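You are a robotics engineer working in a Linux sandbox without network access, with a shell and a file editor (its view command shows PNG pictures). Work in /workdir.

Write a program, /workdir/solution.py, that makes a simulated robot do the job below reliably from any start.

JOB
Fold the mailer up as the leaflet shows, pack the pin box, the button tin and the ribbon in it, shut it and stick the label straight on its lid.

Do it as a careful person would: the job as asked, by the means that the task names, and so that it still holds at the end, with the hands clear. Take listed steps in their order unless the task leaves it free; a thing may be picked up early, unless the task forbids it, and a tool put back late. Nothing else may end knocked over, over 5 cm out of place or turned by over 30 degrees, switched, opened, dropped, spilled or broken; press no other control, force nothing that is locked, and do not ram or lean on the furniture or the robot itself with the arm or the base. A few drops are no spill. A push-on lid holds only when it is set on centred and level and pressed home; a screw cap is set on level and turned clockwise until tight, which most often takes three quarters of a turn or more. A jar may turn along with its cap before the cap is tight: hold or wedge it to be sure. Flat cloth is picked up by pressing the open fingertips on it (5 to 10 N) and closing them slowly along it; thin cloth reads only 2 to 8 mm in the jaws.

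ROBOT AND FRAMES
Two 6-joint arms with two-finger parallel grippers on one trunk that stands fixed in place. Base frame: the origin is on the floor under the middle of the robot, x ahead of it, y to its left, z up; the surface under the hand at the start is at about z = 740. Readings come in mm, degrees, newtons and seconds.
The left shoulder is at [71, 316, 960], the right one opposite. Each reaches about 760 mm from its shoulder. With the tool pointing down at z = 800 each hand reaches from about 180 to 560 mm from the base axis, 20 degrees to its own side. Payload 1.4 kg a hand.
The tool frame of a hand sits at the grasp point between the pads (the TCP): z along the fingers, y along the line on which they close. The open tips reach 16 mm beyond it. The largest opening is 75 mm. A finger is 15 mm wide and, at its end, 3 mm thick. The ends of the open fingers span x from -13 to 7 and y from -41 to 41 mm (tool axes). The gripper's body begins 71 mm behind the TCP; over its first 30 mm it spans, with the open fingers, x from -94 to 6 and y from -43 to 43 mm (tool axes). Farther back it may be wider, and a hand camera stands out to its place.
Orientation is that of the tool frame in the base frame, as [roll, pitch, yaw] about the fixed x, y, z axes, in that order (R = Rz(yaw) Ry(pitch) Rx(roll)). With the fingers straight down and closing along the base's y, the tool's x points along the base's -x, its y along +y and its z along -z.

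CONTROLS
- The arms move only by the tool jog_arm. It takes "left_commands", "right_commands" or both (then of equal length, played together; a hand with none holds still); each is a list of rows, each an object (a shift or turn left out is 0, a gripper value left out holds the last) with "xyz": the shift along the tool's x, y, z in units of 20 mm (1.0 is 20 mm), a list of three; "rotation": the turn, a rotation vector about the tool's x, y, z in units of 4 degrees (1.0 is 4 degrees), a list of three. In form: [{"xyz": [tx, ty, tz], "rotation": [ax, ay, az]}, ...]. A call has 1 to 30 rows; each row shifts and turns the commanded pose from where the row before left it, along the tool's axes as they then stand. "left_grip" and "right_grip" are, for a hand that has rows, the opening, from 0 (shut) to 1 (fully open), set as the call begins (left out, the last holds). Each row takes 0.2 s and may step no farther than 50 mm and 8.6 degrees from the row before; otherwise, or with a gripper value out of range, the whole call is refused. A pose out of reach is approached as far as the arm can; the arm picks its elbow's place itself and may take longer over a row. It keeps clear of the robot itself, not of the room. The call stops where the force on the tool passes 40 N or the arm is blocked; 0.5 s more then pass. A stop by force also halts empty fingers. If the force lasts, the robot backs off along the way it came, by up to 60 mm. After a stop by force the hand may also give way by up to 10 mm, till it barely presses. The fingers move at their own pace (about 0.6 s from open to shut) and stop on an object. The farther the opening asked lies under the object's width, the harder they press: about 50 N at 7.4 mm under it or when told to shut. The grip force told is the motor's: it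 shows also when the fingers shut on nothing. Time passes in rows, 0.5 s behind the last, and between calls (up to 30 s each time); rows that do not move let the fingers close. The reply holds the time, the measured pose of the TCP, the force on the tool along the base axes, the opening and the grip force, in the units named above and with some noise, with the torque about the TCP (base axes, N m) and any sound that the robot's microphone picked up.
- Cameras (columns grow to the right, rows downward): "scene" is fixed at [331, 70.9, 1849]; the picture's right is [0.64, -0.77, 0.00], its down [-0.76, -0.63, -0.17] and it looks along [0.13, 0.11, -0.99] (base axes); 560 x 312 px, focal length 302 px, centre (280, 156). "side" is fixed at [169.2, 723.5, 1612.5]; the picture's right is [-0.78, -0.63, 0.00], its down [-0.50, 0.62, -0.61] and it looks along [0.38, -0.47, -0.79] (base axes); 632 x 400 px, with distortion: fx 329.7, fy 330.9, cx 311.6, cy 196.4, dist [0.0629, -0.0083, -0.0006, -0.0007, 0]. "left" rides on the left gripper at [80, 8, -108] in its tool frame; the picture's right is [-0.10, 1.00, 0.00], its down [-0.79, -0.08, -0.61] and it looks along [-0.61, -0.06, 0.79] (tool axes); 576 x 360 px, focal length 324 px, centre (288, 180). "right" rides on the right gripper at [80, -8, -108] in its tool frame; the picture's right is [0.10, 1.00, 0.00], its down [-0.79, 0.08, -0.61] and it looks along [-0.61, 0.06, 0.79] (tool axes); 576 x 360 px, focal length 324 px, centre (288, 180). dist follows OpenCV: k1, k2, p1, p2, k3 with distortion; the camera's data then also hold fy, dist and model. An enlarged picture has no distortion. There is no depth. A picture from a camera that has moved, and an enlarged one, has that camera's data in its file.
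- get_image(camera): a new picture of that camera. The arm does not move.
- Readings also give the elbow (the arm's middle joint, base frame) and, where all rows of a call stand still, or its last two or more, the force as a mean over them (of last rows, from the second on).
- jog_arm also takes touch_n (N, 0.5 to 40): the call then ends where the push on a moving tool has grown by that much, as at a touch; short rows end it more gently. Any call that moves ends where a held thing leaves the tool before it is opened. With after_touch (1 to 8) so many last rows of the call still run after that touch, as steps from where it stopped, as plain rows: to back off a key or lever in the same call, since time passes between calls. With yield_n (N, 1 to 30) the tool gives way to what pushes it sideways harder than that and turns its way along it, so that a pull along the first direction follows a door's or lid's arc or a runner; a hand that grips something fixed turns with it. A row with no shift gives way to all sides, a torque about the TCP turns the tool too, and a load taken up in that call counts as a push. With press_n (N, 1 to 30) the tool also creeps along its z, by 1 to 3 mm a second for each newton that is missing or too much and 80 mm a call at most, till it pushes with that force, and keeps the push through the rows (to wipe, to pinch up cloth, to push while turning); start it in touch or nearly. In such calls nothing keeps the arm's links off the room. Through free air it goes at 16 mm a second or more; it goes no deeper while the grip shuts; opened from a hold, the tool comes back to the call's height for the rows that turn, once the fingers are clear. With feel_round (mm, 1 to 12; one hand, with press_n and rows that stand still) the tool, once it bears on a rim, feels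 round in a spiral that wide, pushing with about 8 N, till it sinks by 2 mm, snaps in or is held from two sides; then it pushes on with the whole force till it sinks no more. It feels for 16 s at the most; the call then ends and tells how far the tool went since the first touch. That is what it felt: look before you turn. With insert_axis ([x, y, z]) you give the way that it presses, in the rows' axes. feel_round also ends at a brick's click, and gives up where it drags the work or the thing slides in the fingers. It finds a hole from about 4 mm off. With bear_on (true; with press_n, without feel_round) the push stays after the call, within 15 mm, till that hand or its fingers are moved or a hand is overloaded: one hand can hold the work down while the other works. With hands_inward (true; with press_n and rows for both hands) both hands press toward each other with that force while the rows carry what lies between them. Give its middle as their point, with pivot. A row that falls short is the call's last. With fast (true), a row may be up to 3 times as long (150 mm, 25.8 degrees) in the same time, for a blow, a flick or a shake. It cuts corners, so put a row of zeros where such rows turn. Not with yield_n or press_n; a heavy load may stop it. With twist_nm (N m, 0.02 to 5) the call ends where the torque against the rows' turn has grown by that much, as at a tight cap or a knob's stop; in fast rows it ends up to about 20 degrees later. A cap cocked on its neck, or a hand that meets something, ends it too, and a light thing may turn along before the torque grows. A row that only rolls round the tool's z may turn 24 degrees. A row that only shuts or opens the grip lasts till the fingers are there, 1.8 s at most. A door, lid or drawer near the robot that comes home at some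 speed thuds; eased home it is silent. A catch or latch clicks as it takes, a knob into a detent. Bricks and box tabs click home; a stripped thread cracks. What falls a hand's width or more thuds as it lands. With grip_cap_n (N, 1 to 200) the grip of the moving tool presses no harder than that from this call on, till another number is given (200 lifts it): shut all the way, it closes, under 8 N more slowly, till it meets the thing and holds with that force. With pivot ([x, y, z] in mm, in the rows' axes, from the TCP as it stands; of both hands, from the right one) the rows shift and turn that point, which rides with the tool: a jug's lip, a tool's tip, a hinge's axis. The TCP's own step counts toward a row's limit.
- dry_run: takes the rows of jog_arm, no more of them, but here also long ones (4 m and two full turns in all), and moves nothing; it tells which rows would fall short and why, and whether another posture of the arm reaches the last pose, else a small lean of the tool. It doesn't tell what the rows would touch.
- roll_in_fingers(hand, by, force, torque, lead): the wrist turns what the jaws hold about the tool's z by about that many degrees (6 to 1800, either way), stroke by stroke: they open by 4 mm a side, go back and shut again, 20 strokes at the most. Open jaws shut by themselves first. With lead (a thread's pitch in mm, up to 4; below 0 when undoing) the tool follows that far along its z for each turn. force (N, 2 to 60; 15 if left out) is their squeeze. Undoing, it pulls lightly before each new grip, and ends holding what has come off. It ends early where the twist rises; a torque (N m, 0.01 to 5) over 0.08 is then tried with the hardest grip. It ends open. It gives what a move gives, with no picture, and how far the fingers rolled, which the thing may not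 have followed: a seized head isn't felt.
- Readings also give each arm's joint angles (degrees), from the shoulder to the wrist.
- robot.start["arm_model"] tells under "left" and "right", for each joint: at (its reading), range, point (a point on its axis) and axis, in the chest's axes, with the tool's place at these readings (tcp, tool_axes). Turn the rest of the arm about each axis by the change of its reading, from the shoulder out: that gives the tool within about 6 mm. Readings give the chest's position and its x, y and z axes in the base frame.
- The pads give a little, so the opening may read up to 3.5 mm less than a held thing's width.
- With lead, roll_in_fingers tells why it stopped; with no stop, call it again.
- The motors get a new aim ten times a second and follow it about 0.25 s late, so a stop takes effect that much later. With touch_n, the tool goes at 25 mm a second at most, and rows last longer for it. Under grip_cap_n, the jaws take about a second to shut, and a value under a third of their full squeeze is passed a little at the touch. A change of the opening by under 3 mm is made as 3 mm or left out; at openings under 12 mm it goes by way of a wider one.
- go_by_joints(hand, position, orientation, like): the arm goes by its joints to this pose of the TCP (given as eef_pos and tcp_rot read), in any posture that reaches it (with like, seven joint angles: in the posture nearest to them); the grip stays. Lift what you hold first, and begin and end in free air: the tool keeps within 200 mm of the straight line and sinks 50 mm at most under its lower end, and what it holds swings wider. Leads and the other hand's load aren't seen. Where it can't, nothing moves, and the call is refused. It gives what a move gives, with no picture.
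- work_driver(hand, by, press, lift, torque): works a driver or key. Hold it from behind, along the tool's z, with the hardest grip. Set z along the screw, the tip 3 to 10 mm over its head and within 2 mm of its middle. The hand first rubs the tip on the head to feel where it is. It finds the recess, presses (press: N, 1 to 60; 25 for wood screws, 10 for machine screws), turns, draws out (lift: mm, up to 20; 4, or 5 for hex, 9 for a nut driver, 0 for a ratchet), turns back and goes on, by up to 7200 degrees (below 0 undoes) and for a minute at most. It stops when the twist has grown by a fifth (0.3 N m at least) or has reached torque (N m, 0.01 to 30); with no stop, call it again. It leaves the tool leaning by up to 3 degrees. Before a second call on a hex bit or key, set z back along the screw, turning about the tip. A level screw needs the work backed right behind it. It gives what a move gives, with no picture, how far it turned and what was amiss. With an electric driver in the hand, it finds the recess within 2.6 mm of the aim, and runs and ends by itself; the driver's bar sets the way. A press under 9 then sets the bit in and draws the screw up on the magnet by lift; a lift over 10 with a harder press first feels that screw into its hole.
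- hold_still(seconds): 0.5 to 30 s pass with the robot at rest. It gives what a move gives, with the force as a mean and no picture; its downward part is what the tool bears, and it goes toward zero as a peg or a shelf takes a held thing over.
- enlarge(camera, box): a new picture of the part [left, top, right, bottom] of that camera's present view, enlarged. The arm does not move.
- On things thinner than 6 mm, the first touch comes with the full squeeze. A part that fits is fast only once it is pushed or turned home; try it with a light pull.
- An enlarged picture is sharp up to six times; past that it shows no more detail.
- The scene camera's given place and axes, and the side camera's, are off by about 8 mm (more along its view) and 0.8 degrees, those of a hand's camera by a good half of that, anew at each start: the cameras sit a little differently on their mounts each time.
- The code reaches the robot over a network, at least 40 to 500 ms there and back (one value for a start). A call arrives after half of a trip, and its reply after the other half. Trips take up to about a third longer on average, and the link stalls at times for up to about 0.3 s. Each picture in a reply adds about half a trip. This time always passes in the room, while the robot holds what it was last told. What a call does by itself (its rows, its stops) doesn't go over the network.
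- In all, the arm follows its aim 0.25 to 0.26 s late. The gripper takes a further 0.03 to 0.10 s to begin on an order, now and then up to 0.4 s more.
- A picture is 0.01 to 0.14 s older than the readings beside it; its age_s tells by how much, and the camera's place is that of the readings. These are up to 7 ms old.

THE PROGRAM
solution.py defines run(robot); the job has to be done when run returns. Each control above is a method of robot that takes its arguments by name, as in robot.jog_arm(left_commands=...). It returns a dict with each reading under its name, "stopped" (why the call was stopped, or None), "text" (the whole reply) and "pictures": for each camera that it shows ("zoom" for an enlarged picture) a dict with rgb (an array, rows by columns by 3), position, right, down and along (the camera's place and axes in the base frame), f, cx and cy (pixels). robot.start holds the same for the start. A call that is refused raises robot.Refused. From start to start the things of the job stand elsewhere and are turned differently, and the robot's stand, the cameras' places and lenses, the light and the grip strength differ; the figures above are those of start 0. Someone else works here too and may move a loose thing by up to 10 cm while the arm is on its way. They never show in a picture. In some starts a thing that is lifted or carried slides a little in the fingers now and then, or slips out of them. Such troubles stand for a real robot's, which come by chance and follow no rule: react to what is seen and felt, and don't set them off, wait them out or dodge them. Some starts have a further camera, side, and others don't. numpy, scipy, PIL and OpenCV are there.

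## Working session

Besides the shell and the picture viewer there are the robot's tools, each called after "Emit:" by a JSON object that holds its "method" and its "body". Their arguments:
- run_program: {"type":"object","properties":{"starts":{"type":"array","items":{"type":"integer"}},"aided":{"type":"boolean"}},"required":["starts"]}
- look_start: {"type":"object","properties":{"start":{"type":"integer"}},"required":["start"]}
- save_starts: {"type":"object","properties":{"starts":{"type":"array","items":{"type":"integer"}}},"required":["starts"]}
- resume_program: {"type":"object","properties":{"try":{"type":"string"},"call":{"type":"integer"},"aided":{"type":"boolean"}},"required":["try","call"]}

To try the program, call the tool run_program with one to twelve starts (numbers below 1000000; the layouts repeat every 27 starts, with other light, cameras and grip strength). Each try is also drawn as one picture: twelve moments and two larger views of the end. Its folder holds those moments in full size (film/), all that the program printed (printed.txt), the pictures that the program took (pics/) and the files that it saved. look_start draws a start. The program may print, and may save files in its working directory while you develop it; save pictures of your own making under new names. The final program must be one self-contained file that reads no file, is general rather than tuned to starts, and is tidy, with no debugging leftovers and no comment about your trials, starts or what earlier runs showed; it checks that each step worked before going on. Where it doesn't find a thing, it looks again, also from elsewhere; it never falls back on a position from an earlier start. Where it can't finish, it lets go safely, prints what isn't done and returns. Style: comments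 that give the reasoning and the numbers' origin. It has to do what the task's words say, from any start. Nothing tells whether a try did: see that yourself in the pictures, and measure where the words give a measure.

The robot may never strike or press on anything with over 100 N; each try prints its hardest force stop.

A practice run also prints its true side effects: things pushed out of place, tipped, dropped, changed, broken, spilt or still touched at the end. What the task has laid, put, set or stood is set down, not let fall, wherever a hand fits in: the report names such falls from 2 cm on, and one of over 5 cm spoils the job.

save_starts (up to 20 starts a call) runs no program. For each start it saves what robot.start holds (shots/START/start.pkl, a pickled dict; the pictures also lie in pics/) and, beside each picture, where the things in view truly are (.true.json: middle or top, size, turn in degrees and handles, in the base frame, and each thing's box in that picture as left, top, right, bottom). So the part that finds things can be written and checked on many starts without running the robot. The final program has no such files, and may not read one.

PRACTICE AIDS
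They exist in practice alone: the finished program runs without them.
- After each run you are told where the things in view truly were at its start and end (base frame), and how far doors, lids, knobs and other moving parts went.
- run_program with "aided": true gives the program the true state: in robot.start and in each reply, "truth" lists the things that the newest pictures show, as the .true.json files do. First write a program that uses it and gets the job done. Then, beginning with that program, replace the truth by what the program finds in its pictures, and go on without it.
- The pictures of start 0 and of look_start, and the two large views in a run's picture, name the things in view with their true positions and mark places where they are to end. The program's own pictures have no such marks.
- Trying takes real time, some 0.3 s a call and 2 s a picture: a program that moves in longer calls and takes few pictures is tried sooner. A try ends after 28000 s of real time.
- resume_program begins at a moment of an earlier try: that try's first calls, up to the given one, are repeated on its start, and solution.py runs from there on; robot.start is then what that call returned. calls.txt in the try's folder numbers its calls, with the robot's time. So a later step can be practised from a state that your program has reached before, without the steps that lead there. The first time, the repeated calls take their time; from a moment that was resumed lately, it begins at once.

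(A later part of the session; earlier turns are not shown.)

```bash
cd /workdir && cat src/base.py src/arm.py src/shape.py
```

```text
import copy
import functools
import itertools
import re

import numpy as np
import cv2
from scipy import ndimage
from scipy.optimize import least_squares
from scipy.spatial import cKDTree
from scipy.spatial.transform import Rotation as Rot

X, Y, Z = np.eye(3)


class Trouble(Exception):
    """A step that could not be done; the text says which."""


# ---------------------------------------------------------------------------------------------- geometry

def vec(*a):
    return np.array(a, float)


def unit(a):
    a = np.asarray(a, float)
    return a / np.linalg.norm(a)


def sin(deg):
    return np.sin(np.radians(deg))


def cos(deg):
    return np.cos(np.radians(deg))


def heading(v):
    return np.degrees(np.arctan2(v[1], v[0]))


def wrap(deg, period=360):
    return (deg + period / 2) % period - period / 2


def turn(axis, deg):
    return cv2.Rodrigues(unit(axis) * np.radians(deg))[0]


def rotvec(R):
    return Rot.from_matrix(R).as_rotvec()


def pose(p, R=np.eye(3)):
    T = np.eye(4)
    T[:3, :3], T[:3, 3] = R, p
    return T


def nudge(x):
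    """A small pose change from six numbers: mm and a rotation vector in degrees."""
    return pose(x[:3], cv2.Rodrigues(np.radians(x[3:6]))[0])


def inv(T):
    return pose(-T[:3, :3].T @ T[:3, 3], T[:3, :3].T)


def apply(T, pts):
    return np.asarray(pts, float) @ T[:3, :3].T + T[:3, 3]


def shifted(T, by):
    return pose(T[:3, 3] + by, T[:3, :3])


def about(point, axis, deg):
    R = turn(axis, deg)
    return pose(point - R @ np.asarray(point, float), R)


def axes(z, x=None, y=None):
    """Tool axes with the fingers along z, and x or y as near as can be to the given one."""
    z = unit(z)
    x = np.cross(y, z) if x is None else np.asarray(x, float)
    x = unit(x - z * (z @ x))
    return np.column_stack([x, np.cross(z, x), z])


def between(A, B, t):
    R = A[:3, :3] @ cv2.Rodrigues(t * rotvec(A[:3, :3].T @ B[:3, :3]))[0]
    return pose(A[:3, 3] + t * (B[:3, 3] - A[:3, 3]), R)


def gap(A, B):
    return np.linalg.norm(A[:3, 3] - B[:3, 3]), np.degrees(np.linalg.norm(rotvec(A[:3, :3].T @ B[:3, :3])))


def cross(a, b):
    """np.cross for rows of three, without its overhead."""
    return a[..., [1, 2, 0]] * b[..., [2, 0, 1]] - a[..., [2, 0, 1]] * b[..., [1, 2, 0]]


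class Chain:
    """The arm's six joints, from robot.start["arm_model"] (its third entry is a dummy)."""
    REAL = [0, 1, 3, 4, 5, 6]
    # Rough masses (kg) of upper arm, forearm, the two wrist links and the gripper of an arm this size.
    MASS = np.triu(np.tile([1.2, 1.0, 0.45, 0.35, 0.6], (6, 1)), -1)

    def __init__(self, model, chest):
        self.q0 = np.array(model['at'])[self.REAL]
        self.axis = np.array([unit(a) for a in np.array(model['axis'])[self.REAL]])
        self.point = np.array(model['point'])[self.REAL] + chest
        self.lo, self.hi = np.array(model['range'])[self.REAL].T
        self.tool = pose(np.array(model['tcp']) + chest, Rot.from_matrix(np.array(model['tool_axes']).T).as_matrix())
        self.K = np.array([[[0, -a[2], a[1]], [a[2], 0, -a[0]], [-a[1], a[0], 0]] for a in self.axis])
        self.KK = self.K @ self.K

    def joints(self, q):
        """Tool pose, and each joint's axis and point, at these angles."""
        a = np.radians(q - self.q0)[:, None, None]
        Rs = np.eye(3) + np.sin(a) * self.K + (1 - np.cos(a)) * self.KK
        R, t, ax, pt = np.eye(3), np.zeros(3), [], []
        for Ri, w, p in zip(Rs, self.axis, self.point):
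            ax.append(R @ w)
            pt.append(R @ p + t)
            R = R @ Ri
            t = pt[-1] - R @ p
        return pose(t, R) @ self.tool, np.array(ax), np.array(pt)

    def fk(self, q):
        return self.joints(q)[0]

    def weight(self, q):
        """Torque of the arm's own weight on each joint (N m)."""
        T, ax, pt = self.joints(q)
        middles = np.vstack([(pt[1:4] + pt[2:5]) / 2, pt[5], apply(T, [-44, 0, -90])])
        lever = self.MASS @ middles - self.MASS.sum(1)[:, None] * pt
        return 9.81e-3 * (cross(lever, -Z) * ax).sum(1)

    def ik(self, T, q, lever=200):
        """Joint angles for T near q, and what is left of the error (mm; a turn counts at this lever)."""
        q, last = np.array(q, float), np.inf
        for i in range(40):
            F, ax, pt = self.joints(q)
            e = np.r_[T[:3, 3] - F[:3, 3], lever * cv2.Rodrigues(T[:3, :3] @ F[:3, :3].T)[0].ravel()]
            left = np.linalg.norm(e)
            if left < 0.05 or (i > 8 and left > 0.995 * last):
                break
            last = left
            J = np.vstack([cross(ax, F[:3, 3] - pt).T, lever * ax.T])
            damp = lever ** 2 / 400 * np.eye(6)
            dq = np.degrees(np.linalg.solve(J.T @ J + damp, J.T @ e))
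            pinned = ((q <= self.lo) & (dq < 0)) | ((q >= self.hi) & (dq > 0))
            if pinned.any():
                J[:, pinned] = 0
                dq = np.degrees(np.linalg.solve(J.T @ J + damp, J.T @ e))
            q = np.clip(q + dq * min(1, 25 / (np.abs(dq).max() + 1e-9)), self.lo, self.hi)
        return q, left


# ---------------------------------------------------------------------------------------------- the arms

TIP = 16.0                                      # the fingertips lie this far beyond the TCP
FLEX = vec(0, 0.05, 0.05, 0.75, 0.55, 0)        # degrees that each joint sags, unseen by its motor, per N m of weight
GIVE = vec(0.06, 0.06, 0.06, 0.42, 0.42, 0.42)  # the same per N m of push, from pressing a fingertip on the table
STICK = vec(0.28, 0.65, 0.45, 0.38, 0.40, 0.45)  # degrees by which friction lets each joint trail its aim
STIFF = vec(80, 80, 80, 10, 10, 10)             # N m per radian between a joint and its aim


class Arm:
    """One arm. Poses are those of the point between the fingertips, where it truly is (see calibrate)."""

    def __init__(self, name, start):
        self.name = name
        self.side = 1 if name == 'right' else -1
        self.chain = Chain(start['arm_model'][name], np.array(start['chest position']))
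        self.offset = np.zeros(6)               # error of each motor's zero, degrees
        self.read(start)
        self.mount = inv(self.reading) @ Picture(start['pictures'][name]).T
        self.grip = 1.0
        self.contact = np.zeros(3)              # where the hand pushes, from between the fingertips in tool axes
        self.resync()

    def read(self, reply):
        n = self.name
        self.reading = pose(reply[n + '_eef_pos'], Rot.from_euler('xyz', reply[n + '_tcp_rot'], degrees=True).as_matrix())
        self.q = self.chain.ik(self.reading, np.array(reply[n + '_joint angles'])[Chain.REAL])[0]
        self.force = np.array(reply.get(n + '_mean force', reply[n + '_force']))
        self.width = reply[n + '_width']

    def resync(self):
        """The robot takes its present pose as its aim at the start and after a stop."""
        self.sent, self.aim_q, self.lead = self.reading.copy(), self.q.copy(), np.zeros(6)
        self.wanted = self.q.copy()
        self.push = np.zeros(3)                 # force that the fingertips are to put on what they touch, N

    def bend(self, q):
        return self.offset + FLEX * self.chain.weight(q)

    def tool(self, q):
        return self.chain.fk(q + self.bend(q))

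    def tips(self, q):
        return self.tool(q) @ pose(TIP * Z)

    @property
    def torque(self):
        """What the joints put on the things touched, from how far they trail their aims (N m)."""
        return STIFF * np.radians(self.wanted - self.q)

    @property
    def felt(self):
        """The force that the fingertip puts on what it touches. The joints with the least friction count most."""
        T, ax, pt = self.chain.joints(self.q)
        doubt = STIFF * np.radians(STICK)
        return np.linalg.lstsq(cross(ax, apply(T, TIP * Z + self.contact) - pt) / 1000 / doubt[:, None], self.torque / doubt, rcond=None)[0]

    @property
    def now(self):
        return self.tips(self.q - GIVE * self.torque)

    @property
    def aim(self):
        return self.tips(self.aim_q)

    def follow(self, T, q, lever=200):
        """Motor angles near q that put the fingertips at T, and the error left."""
        true, left = self.chain.ik(T @ pose(-TIP * Z), q + self.bend(q), lever)
        return true - self.bend(true - self.offset), left

    def solve(self, T):
        """As follow, but from any posture; joints at their very ends count as error."""
        best = None
        for seed in [self.aim_q] + [vec(self.aim_q[0], 30, 85, 35, 90, roll) for roll in (0, 85, -85)]:
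            q, left = self.follow(T, seed)
            left += max(0, 1.5 - self.room(q))
            if best is None or left < best[1]:
                best = q, left
            if left < 0.5:
                break
        return best

    def room(self, q):
        return np.min(np.r_[q - self.chain.lo, self.chain.hi - q])

    def path(self, way, mm, deg):
        """Motor angles, row by row, along straight lines through the poses of way."""
        out, A, q = [], self.aim, self.aim_q
        for B in way:
            d, a = gap(A, B)
            n = max(1, int(np.ceil(max(d / mm, a / deg) - 1e-6)))
            for i in range(n):
                q, left = self.follow(between(A, B, (i + 1) / n), q)
                if left > 6:
                    raise Trouble(f'the {self.name} arm cannot reach {B[:3, 3].round()}')
                out.append(q)
            A = B
        return out

    def row(self, q, fast=False):
        """The jog row toward q. Each joint is aimed ahead by its friction, in the way that it last moved."""
        if len(q) > 6:
            q, self.push = q[:6], q[6:]
        self.lead = np.clip(self.lead + 6 * (q - self.aim_q), -STICK, STICK)
        self.aim_q = q
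        return self.send(fast)

    def strained(self, q, push, contact):
        """The angles to aim the soft joints at, so that they stand at q and push with that force."""
        T, ax, pt = self.chain.joints(q)
        return q + cross(ax, apply(T, TIP * Z + contact) - pt) @ push / 1000 * (np.degrees(1 / STIFF) + GIVE)

    def send(self, fast=False):
        self.wanted = self.strained(self.aim_q, self.push, self.contact)
        T = self.chain.fk(np.clip(self.wanted + self.lead, self.chain.lo + 0.3, self.chain.hi - 0.3))
        d, a = gap(self.sent, T)
        T = between(self.sent, T, min(1, (3 if fast else 1) / max(d / 49.5, a / 8.5, 0.1)))
        D, self.sent = inv(self.sent) @ T, T
        return {'xyz': (D[:3, 3] / 20).tolist(), 'rotation': (np.degrees(rotvec(D[:3, :3])) / 4).tolist()}


class Body:
    """Both arms and the cameras."""

    def __init__(self, robot):
        self.robot = robot
        self.left, self.right = Arm('left', robot.start), Arm('right', robot.start)
        self.arms = (self.left, self.right)
        self.heard = ''

    def other(self, arm):
        return self.left if arm is self.right else self.right

    def take(self, reply):
        for arm in self.arms:
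            arm.read(reply)
        self.heard += ''.join(line for line in reply['text'].splitlines() if line.startswith('heard'))
        return reply

    def play(self, paths, **options):
        """Run the paths {arm: motor angles} together.

        Card that springs out of the jaws stops a call, and so may the jolt when it gives under a push; then go on."""
        n, first, jolts = max(map(len, paths.values())), 0, 0
        while first < n:
            args, last = dict(options), min(n, first + 30)
            for arm, path in paths.items():
                args[arm.name + '_commands'] = [arm.row(path[min(i, len(path) - 1)], options.get('fast')) for i in range(first, last)]
                args[arm.name + '_grip'] = arm.grip
            reply = self.take(self.robot.jog_arm(**args))
            stop = re.search(r'row (\d+) \((\w+) hand\): the (held thing|force)', reply['text'])
            jolts += bool(stop) and stop[3] == 'force'
            if stop and (stop[3] != 'force' or jolts < 3 and np.linalg.norm(getattr(self, stop[2]).push) > 10):
                self.anchor(*self.arms)
                paths = {arm: paths.get(arm, [arm.aim_q]) for arm in self.arms}
                last, n = first + int(stop[1]) - 1, n + 2
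            elif reply['stopped'] or 'out of reach' in reply['text']:
                self.anchor(*self.arms)
                for arm in self.arms:
                    arm.resync()
                raise Trouble('an arm was stopped on its way')
            first = last

    def anchor(self, *arms):
        """After a stop the robot aims at wherever it was just then. Rows are relative, so give it a known aim."""
        for arm in arms:
            arm.sent = arm.reading
            self.take(self.robot.go_by_joints(hand=arm.name, position=arm.sent[:3, 3].tolist(), like=np.insert(arm.q, 2, 0).tolist(),
                                              orientation=Rot.from_matrix(arm.sent[:3, :3]).as_euler('xyz', degrees=True).tolist()))

    def move(self, arm, *way, mm=25, deg=6, **options):
        return self.play({arm: arm.path(way, mm, deg)}, **options)

    def shift(self, arm, by, **options):
        return self.move(arm, shifted(arm.aim, by), **options)

    def rise(self, arm, height):
        """Straight up to this height over the table; where a joint ends, the wrist leans instead."""
        T, path = arm.aim, [arm.aim_q]
        for z in np.arange(T[2, 3] + 25, TABLE + height + 25, 25):
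            path.append(arm.follow(shifted(T, (min(z, TABLE + height) - T[2, 3]) * Z), path[-1], lever=40)[0])
        return len(path) == 1 or self.play({arm: path[1:]})

    def press(self, arm, force, rows=4):
        """Ease the push of the fingertips over to this force (a vector, N)."""
        start, out = arm.push, []
        for t in np.arange(1, rows + 1) / rows:
            arm.push = start + t * (force - start)
            out.append(arm.send())
        self.take(self.robot.jog_arm(**{arm.name + '_commands': out}))

    def set_grip(self, arm, width, **options):
        arm.grip = float(np.clip(width / 75, 0, 1))
        self.play({arm: [arm.aim_q] * 4}, **options)

    def wait(self, seconds=0.5):
        self.take(self.robot.hold_still(seconds=seconds))

    def settle(self, *arms, within=0.8):
        """In free air: work off what friction has left between the fingertips and their aim."""
        for _ in range(5):
            off = [arm for arm in arms if gap(arm.now, arm.aim)[0] > within]
            if not off:
                return
            for arm in off:
                miss = arm.aim_q - arm.q
                back = (miss * arm.lead < 0) & (np.abs(miss) > 0.07)
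                arm.lead = np.clip(np.where(back, 0.8 * STICK * np.sign(miss), arm.lead + miss), -2.5, 2.5)
            self.take(self.robot.jog_arm(**{arm.name + '_commands': [arm.send(), {}] for arm in off}))

    def swing(self, arm, T):
        """Rows to T through free air: the fingertips go straight, and the wrist turns the way its joints allow."""
        q1, left = arm.solve(T)
        if left > 6:
            raise Trouble(f'the {arm.name} arm cannot reach {T[:3, 3].round()}')
        q0, p0, p1 = arm.aim_q, arm.aim[:3, 3], T[:3, 3]
        n = int(max(np.linalg.norm(p1 - p0) / 32, np.abs(q1 - q0).max() / 5.5, gap(arm.aim, T)[1] / 6)) + 1
        out = []
        for t in np.arange(1, n + 1) / n:
            q = q0 + t * (q1 - q0)
            straight, left = arm.follow(pose(p0 + t * (p1 - p0), arm.tips(q)[:3, :3]), q)
            out.append(straight if left < 30 else q)
        return out + [q1]

    def fly(self, arm, T):
        return self.play({arm: self.swing(arm, T)})

    def look(self, camera, box=None):
        """A new picture; that of a hand camera carries the calibrated place of its camera."""
        arm = {'left': self.left, 'right': self.right}.get(camera)
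        if box is None:
            pic = Picture(self.robot.get_image(camera=camera)['pictures'][camera])
        else:
            pic = Picture(self.robot.enlarge(camera=camera, box=[int(round(b)) for b in box])['pictures']['zoom'])
        if arm:
            pic.q = arm.q.copy()
            pic.T = arm.tool(arm.q) @ arm.mount
        return pic


# ---------------------------------------------------------------------------------------------- room that an arm takes
# Measured from pictures of one hand taken by the other. Tool axes, from the fingertips, in mm.

FINGER_BACK = vec(0, 24, 44, 55, 68)        # distance behind the tip,
FINGER_HEEL = vec(-6, -26, -48, -62, -94)   # where its sloping edge lies there (the straight one is at x = 6),
FINGER_THICK = vec(3, 6.5, 12, 16, 22)      # and how thick it is
PALM = 79                                   # the fingers' carriers bridge the jaws this far behind the tips
PLATE = np.array([[x, y, z] for x in (-94, -44, 6) for y in (-43, 0, 43) for z in (-87, -104)])
LENS = vec(85, 0, -133)
AXLE = vec(-44, 0, -133)                    # the last joint's axis, where the camera's stalk sits on it
WRIST = vec(-44, 0, -182)


def outside(*beyond):
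    """Distance from a solid, given how far points lie beyond each of its faces; below zero inside."""
    b = np.array(beyond)
    return np.sqrt((np.maximum(b, 0) ** 2).sum(0)) + np.minimum(b.max(0), 0)


class Shape:
    """An arm in one posture: wedges for the fingers, a slab for their rails and balls for the rest."""

    def __init__(self, arm, q, width):
        T, _, joint = arm.chain.joints(q + arm.offset)
        self.T, self.width = T @ pose(TIP * Z), width
        lens, axle, wrist = apply(self.T, [LENS - 8 * arm.side * Y, AXLE, WRIST])
        runs = [(lens, lens, 1, 17), (axle, lens, 8, 7), (axle, wrist, 3, 33), (joint[4], 1.35 * joint[4] - 0.35 * wrist, 2, 39),
                (joint[3], joint[3], 1, 44), (joint[3], joint[2], 7, 36), (joint[2], joint[1], 5, 42)]
        self.balls = np.vstack([np.linspace(a, b, n) for a, b, n, _ in runs])
        self.radii = np.concatenate([np.full(n, r) for _, _, n, r in runs])

    def corners(self):
        fingers = [np.c_[x + 0 * FINGER_BACK, s * (self.width / 2 + FINGER_THICK), -FINGER_BACK] for x in (FINGER_HEEL, 6) for s in (1, -1)]
        return apply(self.T, np.vstack(fingers + [PLATE]))

    def from_fingers(self, pts):
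        x, y, z = apply(inv(self.T), pts).T
        y = np.abs(y) - self.width / 2
        return outside(np.maximum(-y, y - np.interp(-z, FINGER_BACK, FINGER_THICK)), np.maximum(z, -87 - z),
                       np.maximum(x - 6, 0.65 * (np.interp(-z, FINGER_BACK, FINGER_HEEL) - x)))

    def from_rest(self, pts):
        x, y, z = apply(inv(self.T), pts).T
        balls = np.sqrt(np.maximum((pts ** 2).sum(1)[:, None] + (self.balls ** 2).sum(1) - 2 * pts @ self.balls.T, 0)) - self.radii
        return np.minimum(outside(np.abs(x + 44) - 50, np.abs(y) - 43, np.abs(z + 95.5) - 8.5), balls.min(1))

    def points(self):
        corners = self.corners()
        return np.vstack([corners, self.balls]), np.r_[np.zeros(len(corners)), self.radii]

    def from_arm(self, other):
        return min((np.minimum(a.from_fingers(pts), a.from_rest(pts)) - radii).min()
                   for a, (pts, radii) in ((self, other.points()), (other, self.points())))

    def from_trunk(self):
        """The trunk's front and top, as found with dry runs."""
        pts, radii = self.points()
        return (outside(pts[:, 0] - 170, pts[:, 2] - 865) - radii).min()
```

```bash
cd /workdir && cat src/box.py src/plan.py src/work.py src/dev.py
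```

```text
# ---------------------------------------------------------------------------------------------- the mailer

def rectangle(u0, u1, v0, v1):
    return [(u0, v0), (u1, v0), (u1, v1), (u0, v1)]


class Panel:
    """A stiff piece of the blank. It hangs on its parent by a crease that lies `at` mm along `out`."""

    def __init__(self, parent, out, at, shape):
        self.parent, self.out, self.at = parent, out, at
        self.hinge, self.axis = at * out + CARD / 2 * Z, np.cross(out, Z)
        self.shape = np.c_[shape, np.full(len(shape), CARD / 2)]
        self.length = np.ptp(self.shape @ self.axis)
        rim = [np.linspace(a, b, int(np.linalg.norm(b - a) / 5) + 1, endpoint=False) for a, b in zip(self.shape, np.roll(self.shape, -1, 0))]
        lo, hi = self.shape.min(0), self.shape.max(0)
        grid = [(u, v, CARD / 2) for u in np.arange(lo[0] + 6, hi[0], 8) for v in np.arange(lo[1] + 6, hi[1], 8)
                if cv2.pointPolygonTest(np.float32(shape), (u, v), True) > 3]
        self.points = np.vstack(rim + [np.reshape(grid, (-1, 3))])


def cut_panels():
    panels = {'floor': Panel(None, Y, 0, rectangle(-93.3, 93.3, -49, 49)),
              'front wall': Panel('floor', -Y, 49, mirrored(FRONT[1:] + [(90.5, -49)])),
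              'back wall': Panel('floor', Y, 49, rectangle(-90.5, 90.5, 49, 110.3)),
              'lid': Panel('back wall', Y, 110, rectangle(-82.6, 82.6, 110, 205)),
              'tuck flap': Panel('lid', Y, 205, mirrored(FLAP))}
    for name, s in (('right', 1), ('left', -1)):
        for part, parent, at, shape in (('front ear', 'front wall', 90, np.array(EAR) * [1, -1]), ('back ear', 'back wall', 90, EAR),
                                        ('lid wing', 'lid', 82.2, WING), ('outer wall', 'floor', 93.3, rectangle(93.3, 154.2, -50, 50)),
                                        ('wall top', name + ' outer wall', 154.2, rectangle(154.2, 161.2, -46.2, 46.2)),
                                        ('inner wall', name + ' wall top', 161.2, [(161.2, -46), (220.2, -43.2), (220.2, 43.2), (161.2, 46)])):
            panels[f'{name} {part}'] = Panel(parent, s * X, at, np.array(shape) * [s, 1])
    return panels


PANELS = cut_panels()


def on_side(name, side):
    return name if side > 0 else ' '.join({'right': 'left', 'left': 'right'}.get(word, word) for word in name.split())


class Mailer:
    """Where the mailer stands (M) and how far each crease is folded, in degrees."""

    def __init__(self, M, angles=None):
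        self.M, self.angles = M, dict(dict.fromkeys(PANELS, 0.0), **(angles or {}))
        self.frames = {}
        for name, panel in PANELS.items():
            self.frames[name] = self.frames[panel.parent] @ about(panel.hinge, panel.axis, self.angles[name]) if panel.parent else M

    def folded(self, angles, side=1):
        return Mailer(self.M, {**self.angles, **{on_side(name, side): deg for name, deg in angles.items()}}) if angles else self

    def points(self, names):
        return np.vstack([np.empty((0, 3))] + [apply(self.frames[n], PANELS[n].points) for n in names])


# ---------------------------------------------------------------------------------------------- keeping clear

class Space:
    """What one arm has to keep clear of. Its fingers, but nothing else of it, may meet the panels named in touch."""

    def __init__(self, things, mailer, touch=(), other=None):
        self.things, self.other = things, other
        # Card that lies flat counts as table.
        self.card, self.touched = (pts[pts[:, 2] > TABLE + 5] for pts in map(mailer.points, (set(PANELS) - set(touch), touch)))

    def margins(self, shape):
        """Room to spare in mm, beyond what the errors of each kind of obstacle call for."""
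        pts, radii = shape.points()
        behind = (shape.T[:3, 3] - pts) @ shape.T[:3, 2]
        out = {'trunk': shape.from_trunk() - 3, 'table': (pts[:, 2] - radii - TABLE + np.interp(behind, [0, 70], [12, -3])).min()}
        if self.other:
            out['arm'] = shape.from_arm(self.other) - 8
        if len(self.things):
            out['things'] = min(shape.from_fingers(self.things).min(), shape.from_rest(self.things).min()) - 10
        if len(self.card):
            out['card'] = min(shape.from_fingers(self.card).min() - 1, shape.from_rest(self.card).min() - 4)
        if len(self.touched):
            out['touched'] = shape.from_rest(self.touched).min() - 2
        return out

    def route(self, arm, goal, *widths):
        """Motor angles from the arm's aim to the goal: two random trees are grown till they meet, then cut short."""
        start, rng = arm.aim_q, np.random.default_rng(0)

        def spare_at(q):
            return min(self.margins(Shape(arm, q, widths[int(sweep(q - start) > sweep(q - goal))])).values())

        ends = [(q, min(spare_at(q), WIDE_BERTH) - 2) for q in (start, goal)]

        def free(a, b):
            n = int(sweep(b - a) / 12) + 1
            for i in rng.permutation(n):
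                q = a + (b - a) * (i + 1) / n
                if spare_at(q) < min([WIDE_BERTH] + [spare + 0.08 * sweep(q - end) for end, spare in ends]):
                    return False
            return True

        trees, way = ([[start]], [[goal]]), [start, goal] if free(start, goal) else None
        for attempt in range(1500):
            if way:
                break
            mine, theirs = trees[attempt % 2], trees[1 - attempt % 2]
            # Less of the second and third joints lifts the hand, and above the work there is mostly room.
            wish = start + (goal - start) * rng.uniform() + rng.normal(vec(0, -12, -8, 0, 0, 0), vec(20, 15, 20, 25, 25, 30))
            wish = np.clip(wish, arm.chain.lo + 4, arm.chain.hi - 4)
            branch = min(mine, key=lambda b: sweep(wish - b[-1]))
            q = branch[-1] + (wish - branch[-1]) * min(1, rng.uniform(30, 160) / sweep(wish - branch[-1]))
            if free(branch[-1], q):
                mine.append(branch + [q])
                link = min(theirs, key=lambda b: sweep(q - b[-1]))
                if free(q, link[-1]):
                    way = (mine[-1] + link[::-1])[::-1 if attempt % 2 else 1]
        if not way:
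            raise Trouble(f'the {arm.name} arm finds no clear way')
        rows, i = [], 0
        while i < len(way) - 1:
            j = next(j for j in range(len(way) - 1, i, -1) if j == i + 1 or free(way[i], way[j]))
            n = int(max(sweep(way[j] - way[i]) / 36, np.abs(way[j] - way[i])[[0, 3, 4, 5]].sum() / 9)) + 1
            rows += list(np.linspace(way[i], way[j], n + 1)[1:])
            i = j
        return rows


WIDE_BERTH = 20


def sweep(dq):
    """About how far the hand moves, in mm, when the joints turn by dq."""
    return np.linalg.norm(dq * vec(7, 7, 6, 4.5, 3.3, 2.2))


# ---------------------------------------------------------------------------------------------- strokes
# A stroke is written for the mailer's right side, in its frame, and mirrored for the left. Each comes in several
# variants (mostly ways to lean the hand), and the one is taken that the arm reaches with the most room.

def lean(toward, tilt, camera):
    """Tool axes: fingers down, the camera's side at one heading, and then the hand leaned toward another."""
    return turn(vec(-sin(toward), cos(toward), 0), tilt) @ axes(-Z, x=vec(cos(camera), sin(camera), 0))


class Key:
    """One moment of a stroke. The inner face of one fingertip (finger: its side of the tool's y) is at point."""

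    def __init__(self, point, R, width, finger=0, push=(0, 0, 0), angles=None):
        self.point, self.R, self.width, self.finger, self.push, self.angles = vec(*point), R, width, finger, vec(*push), angles or {}
        self.behind = 0                         # how far behind the fingertips the push acts

    def moved(self, by, **changes):
        key = copy.copy(self)
        key.__dict__.update(changes, point=self.point + by)
        return key

    def back(self, mm):
        return self.moved(-mm * self.R[:, 2], push=0 * Z)

    def placed(self, M, side):
        """The pose between the fingertips, the push, and where on the tool that acts."""
        flip, contact = vec(side, 1, 1), self.finger * self.width / 2 * Y
        T = pose(flip * (self.point - self.R @ contact), flip[:, None] * self.R * vec(1, side, 1))
        return M @ T, M[:3, :3] @ (flip * self.push), side * contact - self.behind * Z


class Stroke:
    """A variant of a stroke for one arm. make(**how) gives its keys; cost ranks it among the others."""

    def __init__(self, arm, side, make, how, cost, touch):
        self.arm, self.side, self.make, self.how, self.cost, self.touch = arm, side, make, how, cost, [on_side(name, side) for name in touch]
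        self.shapes, self.why = None, {}

    @property
    def keys(self):
        return self.make(**self.how)


def variants(arms, make, touch, side=None, **ranges):
    """Strokes for all combinations of the ranges {name: {value: cost}}, the cheapest first."""
    out = [Stroke(arm, side or arm.side, make, dict(zip(ranges, values)), sum(r[v] for r, v in zip(ranges.values(), values)), touch)
           for arm in arms for values in itertools.product(*ranges.values())]
    return sorted(out, key=lambda stroke: stroke.cost)


def around(best, step, below, above, cost=1.0):
    return {best + i * step: cost * abs(i) ** 1.3 for i in range(-below, above + 1)}


def crowding(spare):
    """Cost of having little room: none from 10 mm on, and steep where the model shows a touch."""
    return 0.4 * max(0, 10 - spare) + 2 * max(0, -spare)


class Bench:
    """The robot, the mailer and the things around it."""

    def __init__(self, body, mailer, things):
        self.body, self.mailer, self.things = body, mailer, things
        self.holder = None                      # the stroke of a hand that has the mailer in its jaws

    def follow_holder(self):
        """The mailer goes where the hand that holds it goes."""
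        if self.holder:
            held, now = self.holder.keys[3].placed(np.eye(4), self.holder.side)[0], self.holder.arm.now
            yaw = heading((now @ inv(held))[:, 1]) - 90
            self.mailer = Mailer(on_table(*(now[:3, 3] - turn(Z, yaw) @ held[:3, 3])[:2], yaw), self.mailer.angles)

    def shape(self, arm):
        return Shape(arm, arm.aim_q, 75 * arm.grip)

    def examine(self, stroke, least):
        """Find the stroke's postures and the room that they leave; give up once it is under least."""
        arm, stroke.shapes, stroke.why, q = stroke.arm, [], {}, None
        for key in stroke.keys:
            T, push, contact = key.placed(self.mailer.M, stroke.side)
            q, left = arm.solve(T) if q is None else arm.follow(T, q)
            found = {'reach': 2 * arm.room(q) - 3 - 3 * left}
            if found['reach'] >= least and np.linalg.norm(push) > 2:
                # The robot checks the posture that it is aimed at, which under a push lies far from the true one.
                aimed = arm.strained(q, push, contact)
                stroke.shapes.append(Shape(arm, aimed - arm.offset, key.width))
                found['aim'] = min(stroke.shapes[-1].from_trunk() - 8, 2 * arm.room(aimed))
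            if min(found.values()) >= least:
                stroke.shapes.append(Shape(arm, q, key.width))
                found.update(Space(self.things, self.mailer.folded(key.angles, stroke.side), stroke.touch).margins(stroke.shapes[-1]))
            stroke.why = {name: min(found.get(name, 99), stroke.why.get(name, 99)) for name in {*found, *stroke.why}}
            if min(found.values()) < least:
                break
        return min(stroke.why.values())

    def ranked(self, strokes, beside=(), count=1):
        """The best few of the strokes, with their scores, while the other arm passes through the shapes beside."""
        found = []
        for stroke in strokes:
            limit = found[count - 1][0] if len(found) >= count else 40
            if stroke.cost >= limit:
                break
            least = max(-8, np.interp(limit - stroke.cost, [0, 4, 52], [10, 0, -20]))
            spare = self.examine(stroke, least)
            for other in beside:
                if spare >= least:
                    stroke.why['arm'] = min([shape.from_arm(other) - 8 for shape in stroke.shapes] + [stroke.why.get('arm', 99)])
                    spare = min(spare, stroke.why['arm'])
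            if spare >= least:
                found = sorted(found + [(stroke.cost + crowding(spare), stroke)], key=lambda pair: pair[0])
        return found[:count]

    def choose(self, strokes, what):
        self.follow_holder()
        found = self.ranked(strokes, [self.shape(arm) for arm in self.body.arms if arm.push.any()])
        if not found:
            note('FAILED ' + what, *strokes[:4])
            raise Trouble(f'no hand has room to {what}')
        note(what, found[0][1])
        return found[0][1]

    def choose_pair(self, strokes, helpers, what):
        """A stroke, and one of helpers(stroke) for the other hand."""
        best = None
        for score, stroke in self.ranked(strokes, count=5):
            if best and score >= best[0] - 1:
                break
            for extra, helper in self.ranked(helpers(stroke), stroke.shapes):
                if not best or score + extra < best[0]:
                    best = score + extra, stroke, helper
        if not best:
            note('FAILED ' + what, *strokes[:4])
            raise Trouble(f'the hands have no room to {what}')
        note(what, *best[1:])
        return best[1:]

    def travel(self, arm, T, width):
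        """Through free air to T, clear of everything known; the jaws go to width on the way."""
        q, left = arm.solve(T)
        if left > 6:
            raise Trouble(f'the {arm.name} arm cannot reach {T[:3, 3].round()}')
        space = Space(self.things, self.mailer, other=self.shape(self.body.other(arm)))
        rows = space.route(arm, q, 75 * arm.grip, width)
        if abs(width - 75 * arm.grip) > 1 and len(rows) > 1:
            self.body.play({arm: rows[:len(rows) // 2]})
            rows = rows[len(rows) // 2:]
        arm.grip = width / 75
        self.body.play({arm: rows}, grip_cap_n=200)

    def rest(self, *arms):
        """High and to its own side, where an arm hides little and its camera sees the mailer between the fingers."""
        for arm in arms:
            place = vec(250, self.mailer.M[1, 3] / 2 - arm.side * 410, 1000)
            toward = heading(apply(self.mailer.M, 20 * Y) - place)
            T = pose(place, lean(toward, 10, toward + 180 + 4 * arm.side))
            if np.dot(gap(T, arm.aim), (1, 8)) > 60 or arm.grip < 1:
                self.travel(arm, T, 75)

    def close_up(self, camera, pts, margin=30):
        """An enlarged picture of these points, with its camera's calibrated place."""
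        pic, arm = Picture(self.body.robot.start['pictures'][camera]), getattr(self.body, camera, None)
        pic.T = arm.tool(arm.q) @ arm.mount if arm else self.scene
        px, pad = pic.pixels(pts), margin * pic.f / np.linalg.norm(pts.mean(0) - pic.T[:3, 3])
        half = pic.size * np.clip(((np.ptp(px, axis=0) / 2 + pad) / pic.size).max(), 1 / 12, 1 / 2)
        middle = np.clip((px.min(0) + px.max(0)) / 2, half, pic.size - half)
        zoom = self.body.look(camera, np.r_[middle - half, middle + half])
        zoom.T, zoom.doubts = pic.T, vec(2, 2, 2, 0.5, 0.5, 0.5) if arm else np.full(6, 1e-3)
        return zoom

    def survey(self, **folded):
        """Look at the mailer from above and from both sides. folded: other angles that a crease may well have."""
        self.rest(*self.body.arms)
        guess = self.mailer
        pics = [self.close_up(camera, guess.points(PANELS)) for camera in ('scene', 'left', 'right')]
        doubts = np.r_[15, 15, 6, 3, [25 if name in folded else 6 for name in RIM.names[1:]]]
        self.mailer = RIM.fit(guess, doubts, pics)[0]
        surveyed(self, guess, folded, pics)

    def begin(self, stroke, alone=False):
        """To the stroke's first key. The other arm, if it has nothing to do, makes room."""
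        other = self.body.other(stroke.arm)
        if not other.push.any():
            self.rest(other)
        key = stroke.keys[0]
        self.travel(stroke.arm, key.placed(self.mailer.M, stroke.side)[0], key.width)

    def rows(self, stroke, keys, mm, deg):
        arm = stroke.arm
        out, A, q, push = [], arm.aim, arm.aim_q, arm.push
        for key in keys:
            B, next_push, arm.contact = key.placed(self.mailer.M, stroke.side)
            d, a = gap(A, B)
            n = int(max(d / mm, a / deg, np.linalg.norm(next_push - push) / 5) * 0.999) + 1
            for t in np.arange(1, n + 1) / n:
                q, left = arm.follow(between(A, B, t), q)
                if left > 8:
                    raise Trouble(f'the {arm.name} arm cannot reach {B[:3, 3].round()}')
                out.append(np.r_[q, push + t * (next_push - push)])
            A, push = B, next_push
        return out

    def go(self, stroke, *keys, mm=15, deg=6, squeeze=0, **options):
        """Along straight lines through the keys, with the jaws as the first has them."""
        stroke.arm.grip = max(0, keys[0].width - squeeze) / 75
        self.body.play({stroke.arm: self.rows(stroke, keys, mm, deg)}, **options)

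    def urge(self, stroke, *keys, most=14, **options):
        """As go, against card that pushes back: what the push lacked at one key is added at the next."""
        last = keys[0].push
        for key in keys[1:]:
            push = key.push + self.felt(stroke) - last
            self.go(stroke, key.moved(0, push=push * most / max(most, np.linalg.norm(push))), **options)
            last = key.push

    def felt(self, stroke):
        return stroke.arm.felt @ self.mailer.M[:3, :3] * vec(stroke.side, 1, 1)

    def poise(self, stroke, *keys):
        """As go, but ending in free air and as exactly as the joints allow."""
        self.go(stroke, *keys)
        self.body.settle(stroke.arm)

    def fingertip(self, stroke, finger=0):
        """Where a fingertip is, in the stroke's own frame."""
        p = apply(stroke.arm.now, stroke.side * finger * stroke.arm.width / 2 * Y)
        return apply(inv(self.mailer.M), p) * vec(stroke.side, 1, 1)

import pickle, os, sys
DIGITS = 0; WANT = ['F', 'B']
np.set_printoptions(suppress=True, precision=1, linewidth=200)
class Counting:
    def __init__(self, robot): self.r, self.n, self.start, self.Refused = robot, 0, robot.start, robot.Refused
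    def __getattr__(self, k):
        f = getattr(self.r, k)
        def g(**kw):
            self.n += 1
            self.last = f(**kw)
            for t in self.last.get('truth', []): TRUTH[t['name']] = t
            if k in ('jog_arm', 'hold_still', 'go_by_joints'):
                for l in self.last['text'].splitlines():
                    if not (l.startswith(('time', 'chest', 'stops so')) or 'joints allow' in l or any(l.split(':')[0].endswith(e) for e in ('eef_pos', 'tcp_rot', 'force', 'moment', 'width', 'angles', 'elbow'))): print(f'   ({self.n})', l[:250])
            return self.last
        return g
def save(body, tag, **kw):
    r = body.robot; body.wait(); body.robot = None
    pickle.dump(dict(body=body.__dict__ and {k: v for k, v in body.__dict__.items() if k not in ('left', 'right', 'arms')}, left=body.left.__dict__ | {'chain': body.left.chain.__dict__}, right=body.right.__dict__ | {'chain': body.right.chain.__dict__}, n=r.n, start=r.start, **kw), open(f'{tag}.pkl', 'wb'))
    body.robot = r
    print('SAVED', tag, 'call', r.n)
def load(robot, path):
    d = pickle.load(open(path, 'rb'))
    r = Counting(robot); r.n = d['n']; r.start = d['start']
    body = Body(r); body.__dict__.update(d['body']); body.robot = r
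    for a in body.arms:
        ch = a.chain; ch.__dict__.update(d[a.name]['chain']); a.__dict__.update(d[a.name]); a.chain = ch
    return body, d
SHORT = {'front wall': 'F', 'back wall': 'B', 'lid': 'LID', 'tuck flap': 'T', 'right front ear': 'rfe', 'left front ear': 'lfe', 'right back ear': 'rbe', 'left back ear': 'lbe', 'right outer wall': 'RO', 'left outer wall': 'LO', 'right wall top': 'RT', 'left wall top': 'LT', 'right inner wall': 'RI', 'left inner wall': 'LI', 'right lid wing': 'rw', 'left lid wing': 'lw'}
def snap(body, M, tag='', at=(0, 30, 30), size=170, cams=('side',), more=False):
    r = body.robot; seen = {}; ns = []
    for cam in cams:
        if cam in ('left', 'right'):
            rep = r.get_image(camera=cam)
        else:
            pic = Picture(r.start['pictures'][cam]); p = apply(M, at)
            c = pic.pixels(p); s = size * pic.f / np.linalg.norm(p - pic.T[:3, 3]); k = pic.size[0] / pic.size[1]
            rep = r.enlarge(camera=cam, box=[int(v) for v in np.clip([c[0] - s * k, c[1] - s, c[0] + s * k, c[1] + s], 0, np.tile(pic.size, 2))])
        ns.append(r.n)
        for p in rep.get('pictures', {}).values(): cv2.imwrite(f's{ns[0]:03d}_{cam}.jpg', p['rgb'][..., ::-1])
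        for t in rep.get('truth', []): seen[t['name']] = t
    s = ' '.join(f"{v}={seen['mailer ' + k]['now']:.{DIGITS}f}" for k, v in SHORT.items() if 'mailer ' + k in seen and abs(seen['mailer ' + k]['now']) >= .5)
    if 'mailer' in seen:
        m = seen['mailer']; e = inv(M) @ CORR @ true_M(seen); s += f" | M {e[0, 3]:.1f} {e[1, 3]:.1f} {heading(e[:, 0]):.1f}" + (f" tilt {m['tilt']}" if m['tilt'] else '')
    print(f'[{ns[0]}] {tag}: {s}', body.heard); body.heard = ''
    return seen
def say(a, M, tag=''):
    print('   ', tag, a.name, 'now', apply(inv(M), a.now[:3, 3]), 'aim', apply(inv(M), a.aim[:3, 3]), 'F', M[:3, :3].T @ a.force, 'w', a.width, 'q', a.q.round())
def true_M(seen):
    a = seen['mailer']; ang = {k: seen['mailer ' + k]['now'] for k in SHORT if 'mailer ' + k in seen}
    def known(k): return k == 'floor' or (k in ang and known(PANELS[k].parent))
    ks = [k for k in ang if known(PANELS[k].parent)]; m = Mailer(np.eye(4), ang)
    def res(x):
        M = on_table(*x); out = [x - vec(*a['centre'][:2], a['yaw'])]
        for k in ks:
            F = M @ m.frames[PANELS[k].parent]; e = apply(inv(F), seen['mailer ' + k]['pivot']) - PANELS[k].hinge
            out.append([e @ PANELS[k].out] + ([e @ PANELS[k].axis] if 'ear' not in k and 'wing' not in k else []))
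        return np.concatenate(out)
    return on_table(*least_squares(res, vec(*a['centre'][:2], a['yaw']), loss='soft_l1').x)
def note(what, *strokes):
    for s in strokes: print('  *', what, s.arm.name, str(getattr(s, 'info', {k: round(float(v)) for k, v in s.how.items()})).replace('\n', '').replace('.', '').replace('  ', ''), {k: round(v) for k, v in s.why.items() if v < 15})
PEEK = dict(at=(0, 30, 30), size=170, cams=('side', 'scene'))
def peek(bench, tag, stroke=None, finger=0, update=False, **kw):
    if stroke: tag += f' tip {bench.fingertip(stroke, finger)} w {stroke.arm.width} f {bench.mailer.M[:3, :3].T @ stroke.arm.felt * vec(stroke.side, 1, 1)}'
    seen = snap(bench.body, bench.mailer.M, tag, **{**PEEK, **kw, **({'more': bench.mailer} if update else {})})
    if update and 'mailer' in seen:
        bench.mailer = Mailer(CORR @ true_M(seen), {**bench.mailer.angles, **{k: seen['mailer ' + k]['now'] for k in SHORT if 'mailer ' + k in seen}})
    return seen
def block(T, size):
    g = [np.linspace(-s / 2, s / 2, int(s / 15) + 2) for s in size[:2]] + [np.linspace(0, size[2], int(size[2] / 15) + 2)]
    p = np.array(list(itertools.product(*g)))
    return apply(T, p[(np.abs(p[:, 0]) == size[0] / 2) | (np.abs(p[:, 1]) == size[1] / 2) | (p[:, 2] == size[2])])
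def resume(robot, path):
    body, d = load(robot, '/workdir/runs/' + path)
    for a in body.arms:
        if 'wanted' not in d[a.name]: a.wanted = a.aim_q
    bench = Bench(body, Mailer(d['M'], d.get('angles')), THINGS2); bench.scene = d.get('scene')
    return bench, d
def keep(bench, tag, **kw):
    save(bench.body, tag, M=bench.mailer.M, angles=bench.mailer.angles, things=bench.things, scene=bench.scene, **kw)
CORR = on_table(343.8, -8, -85.61) @ inv(on_table(342.1, -5, -85.69))
THINGS2 = np.vstack([block(on_table(576,-270,-113)@pose(43*Y),(120,118,75)), block(on_table(394,351,136),(100,230,24))])

TRUTH = {}
def true_mailer(guess):
    return Mailer(CORR @ true_M({k: v for k, v in TRUTH.items() if k == 'mailer'}), {**guess.angles, **{k: TRUTH['mailer ' + k]['now'] for k in SHORT if 'mailer ' + k in TRUTH}})
def compare(m, t):
    e = inv(t.M) @ m.M
    return f"err {e[0, 3]:.1f} {e[1, 3]:.1f} {heading(e[:, 0]):.1f} tip {np.degrees(-e[2, 1]):.0f} | " + ' '.join(f'{v}={m.angles[k]:.0f}' + (f'({t.angles[k]:.0f})' if abs(m.angles[k] - t.angles[k]) > 2.5 else '') for k, v in SHORT.items() if max(abs(m.angles[k]), abs(t.angles[k])) > 3)
def surveyed(bench, guess, folded, pics):
    t = true_mailer(guess) if 'mailer' in TRUTH else bench.mailer; n = bench.body.robot.n
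    pickle.dump(dict(guess=(guess.M, guess.angles), true=(t.M, t.angles), folded=folded, pics=[{k: v for k, v in p.__dict__.items() if k != 'edges'} for p in pics]), open(f'v{n:04d}.pkl', 'wb'))
    print(f'<{n}> at {bench.mailer.M[:2, 3].round()} {heading(bench.mailer.M[:, 0]):.0f}', compare(bench.mailer, t))
def place_scene(bench):
    bench.rest(*bench.body.arms); bench.scene = Picture(bench.body.robot.start['pictures']['scene']).T
    pic = bench.close_up('scene', bench.mailer.points(PANELS), 50); pic.doubts = vec(8, 8, 16, 1, 1, 1)
    _, (bench.scene,), agree = RIM.fit(bench.mailer, np.full(20, 1e-3), [pic]); print('scene', agree, (inv(pic.T) @ bench.scene)[:3, 3])
def zoom(bench, cam, at, size=12):
    pic = bench.close_up(cam, apply(bench.mailer.M, [at]), size); cv2.imwrite(f's{bench.body.robot.n:03d}_z.jpg', pic.rgb[..., ::-1])
def look(bench):
    bench.survey()
    if TRUTH: bench.mailer = Mailer(true_mailer(bench.mailer).M, bench.mailer.angles)
```

Emit:
{"method": "resume_program", "body": {"try": "061_start2", "call": 340, "aided": true}}

```text
start 2: the program ran to its end; ended at 1028 s after 188 calls; force stops 0; side effects: none; picture: runs/064_start2/film.png
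truly, at the start (base frame, mm): mailer middle [342.0, -5.0, 741.0], turned -86.0 degrees; pin box middle [394.0, 351.0, 756.0], turned 142.0 degrees; mailer inside top [346.0, -5.0, 743.0], turned -86.0 degrees; button tin middle [448.0, 407.0, 756.0], turned 124.0 degrees; ribbon middle [339.0, 294.0, 756.0], turned 156.0 degrees; label middle [576.0, -270.0, 815.0], turned -113.0 degrees; mailer front wall middle [263.0, -11.0, 741.0], turned to 0.0 degrees (shut 90.0, open 0.0); mailer right front ear middle [273.0, -122.0, 741.0], turned to -0.0 degrees (shut 90.0, open 0.0); mailer right outer wall middle [351.0, -129.0, 741.0], turned to -0.0 degrees (shut 90.0, open 0.0); mailer left front ear middle [256.0, 100.0, 741.0], turned to -0.0 degrees (shut 90.0, open 0.0); mailer back wall middle [422.0, 1.0, 741.0], turned to -0.0 degrees (shut 90.0, open 0.0); mailer right wall top middle [354.0, -162.0, 741.0], turned to -0.0 degrees (shut 90.0, open 0.0); mailer left outer wall middle [333.0, 119.0, 741.0], turned to -0.0 degrees (shut 90.0, open 0.0); mailer right back ear middle [428.0, -110.0, 741.0], turned to 0.0 degrees (shut 90.0, open 0.0); mailer right inner wall middle [356.0, -195.0, 741.0], turned to -0.0 degrees (shut 90.0, open 0.0); mailer left wall top middle [330.0, 153.0, 741.0], turned to -0.0 degrees (shut 90.0, open 0.0)
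truly, at the end (base frame, mm): mailer middle [389.0, -10.0, 741.0], turned -87.0 degrees; pin box middle [394.0, 351.0, 756.0], turned 142.0 degrees; mailer inside top [392.0, -10.0, 743.0], turned -87.0 degrees; button tin middle [448.0, 407.0, 756.0], turned 124.0 degrees; ribbon middle [339.0, 294.0, 756.0], turned 156.0 degrees; label middle [576.0, -270.0, 815.0], turned -113.0 degrees; parts board middle [394.0, 351.0, 744.0], turned 136.0 degrees; mailer left lid wing middle [434.0, 97.0, 850.0], turned to 0.1 degrees (shut 90.0, open 0.0); mailer right lid wing middle [444.0, -111.0, 850.0], turned to -0.7 degrees (shut 90.0, open 0.0); mailer right wall top middle [393.0, -100.0, 803.0], turned to 82.8 degrees (shut 90.0, open 0.0); mailer left wall top middle [384.0, 80.0, 803.0], turned to 82.7 degrees (shut 90.0, open 0.0); mailer right front ear middle [365.0, -101.0, 771.0], turned to 89.4 degrees (shut 90.0, open 0.0); mailer right outer wall middle [393.0, -103.0, 772.0], turned to 89.6 degrees (shut 90.0, open 0.0); mailer left front ear middle [357.0, 79.0, 771.0], turned to 89.4 degrees (shut 90.0, open 0.0); mailer right inner wall middle [393.0, -96.0, 774.0], turned to 96.5 degrees (shut 90.0, open 0.0); mailer left outer wall middle [384.0, 84.0, 772.0], turned to 89.6 degrees (shut 90.0, open 0.0)
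truly, parts that move: mailer front wall turns from 90 (shut) to 0 (open) degrees: 0 at the start, 0 to 91.1 on the way, 89.9 at the end; mailer right front ear turns from 90 (shut) to 0 (open) degrees: -0 at the start, -0 to 150.4 on the way, 89.4 at the end; mailer right outer wall turns from 90 (shut) to 0 (open) degrees: -0 at the start, -0.2 to 90.4 on the way, 89.6 at the end; mailer left front ear turns from 90 (shut) to 0 (open) degrees: -0 at the start, -11.6 to 149.2 on the way, 89.4 at the end; mailer back wall turns from 90 (shut) to 0 (open) degrees: -0 at the start, -0 to 151.2 on the way, 89.4 at the end; mailer right wall top turns from 90 (shut) to 0 (open) degrees: -0 at the start, -0.2 to 82.9 on the way, 82.8 at the end; mailer left outer wall turns from 90 (shut) to 0 (open) degrees: -0 at the start, -0 to 90.4 on the way, 89.6 at the end; mailer right back ear turns from 90 (shut) to 0 (open) degrees: 0 at the start, -22.9 to 137.1 on the way, 89.4 at the end
': 14, 'trunk': 10, 'card': 1}
[406] [ 66.7 -19.2  11.5] [-2.3 -1.2 -1.4] tip [ 64.5 -27.9   8.7] w 0.0 f [ 0.  -1.   0.5]: F=90 B=84 rfe=86 lfe=149 rbe=80 lbe=-14 LT=1 | M -2.2 -2.3 0.1 
  * fold the right back ear left {'toward': -36, 'tilt': 50} {'card': 0}
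[415] [64.6 23.1 14.6] [-2.3  1.2 -1.5] tip [64.4 17.9 12.2] w 0.0 f [-1.3  1.1 -0.1]: F=90 B=84 rfe=86 lfe=92 rbe=80 lbe=140 LT=1 | M -2.6 -2.4 0.4 
  * raise the right outer wall left {'toward': -15, 'tilt': 43, 'roll': -90} {'things': 4, 'card': 2}
[422] [98.5 -0.  43.5] tip [95.6  1.  45.4] w 0.0 f [-2.3 -0.2 -0.4]: F=90 rfe=86 lfe=90 rbe=80 lbe=90 LO=90 LT=1 LI=20 | M 0.5 -1.9 -0.6 
<432> at [391. -24.] -91 err 0.8 0.4 0.1 tip 0 | F=74 B=83 rfe=87 lfe=89 rbe=81 lbe=84(90) LO=50 RI=22 LI=20
SAVED e call 433
  * hold left {'u': 55, 'tilt': 34} {'card': 10}
  * raise the right outer wall right {'toward': -15, 'tilt': 55, 'roll': -90} {'card': 0}
[454] [98.  -0.  43.5] tip [93.8  0.5 52.6] w 0.0 f [-1.9  0.  -0.6]: F=90 rfe=89 lfe=88 rbe=88 lbe=82 RO=85 LO=49 LT=1 RI=25 | M -9.8 4.4 2.7 
  * roll the side right {'pitch': 42, 'v': 15} {'reach': 12, 'card': 0, 'touched': 8, 'arm': 0}
   (463) stopped in row 3 (right hand): the held thing left the tool; the commanded pose is now the measured one
   (472) heard: click
   (472) stopped in row 6 (right hand): the held thing left the tool; the commanded pose is now the measured one
[476] 8 15 tip [92.9 27.4 14.6] w 14.5 f [  0.9  -1.4 -14.1]: F=90 rfe=89 lfe=88 rbe=89 lbe=84 RO=90 LO=47 RT=82 LT=1 RI=98 | M 0.0 1.8 0.7 heard: click
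<487> at [389. -11.] -86 err 0.4 0.4 -0.4 tip 1 | F=87 B=88 rfe=91 lfe=88 rbe=89 lbe=84 RO=89 LO=47 RT=78(83) RI=98 LI=19
  * hold right {'u': 45, 'tilt': 42} {'card': 13}
  * roll the side left {'pitch': 42, 'v': 15} {'reach': -1, 'card': -2, 'touched': 8, 'arm': 12}
   (499) stopped in row 2 (left hand): the held thing left the tool; the commanded pose is now the measured one
   (503) stopped in row 4 (left hand): the held thing left the tool; the commanded pose is now the measured one
   (512) heard: click
   (512) stopped in row 6 (left hand): the held thing left the tool; the commanded pose is now the measured one
[516] 8 15 tip [90.8 25.2 15.6] w 14.2 f [  1.    0.2 -14.6]: F=90 rfe=89 lfe=89 lbe=89 RO=90 LO=90 RT=83 LT=82 RI=96 LI=98 | M -1.1 1.6 -1.1 heard: click
<527> at [392. -14.] -87 err 1.5 1.2 -0.5 tip 0 | F=89 B=90 rfe=89 lfe=89 rbe=89 lbe=86(89) RO=89 LO=89 RT=79(83) LT=80(83) RI=99 LI=100(97)
SAVED box call 528
```

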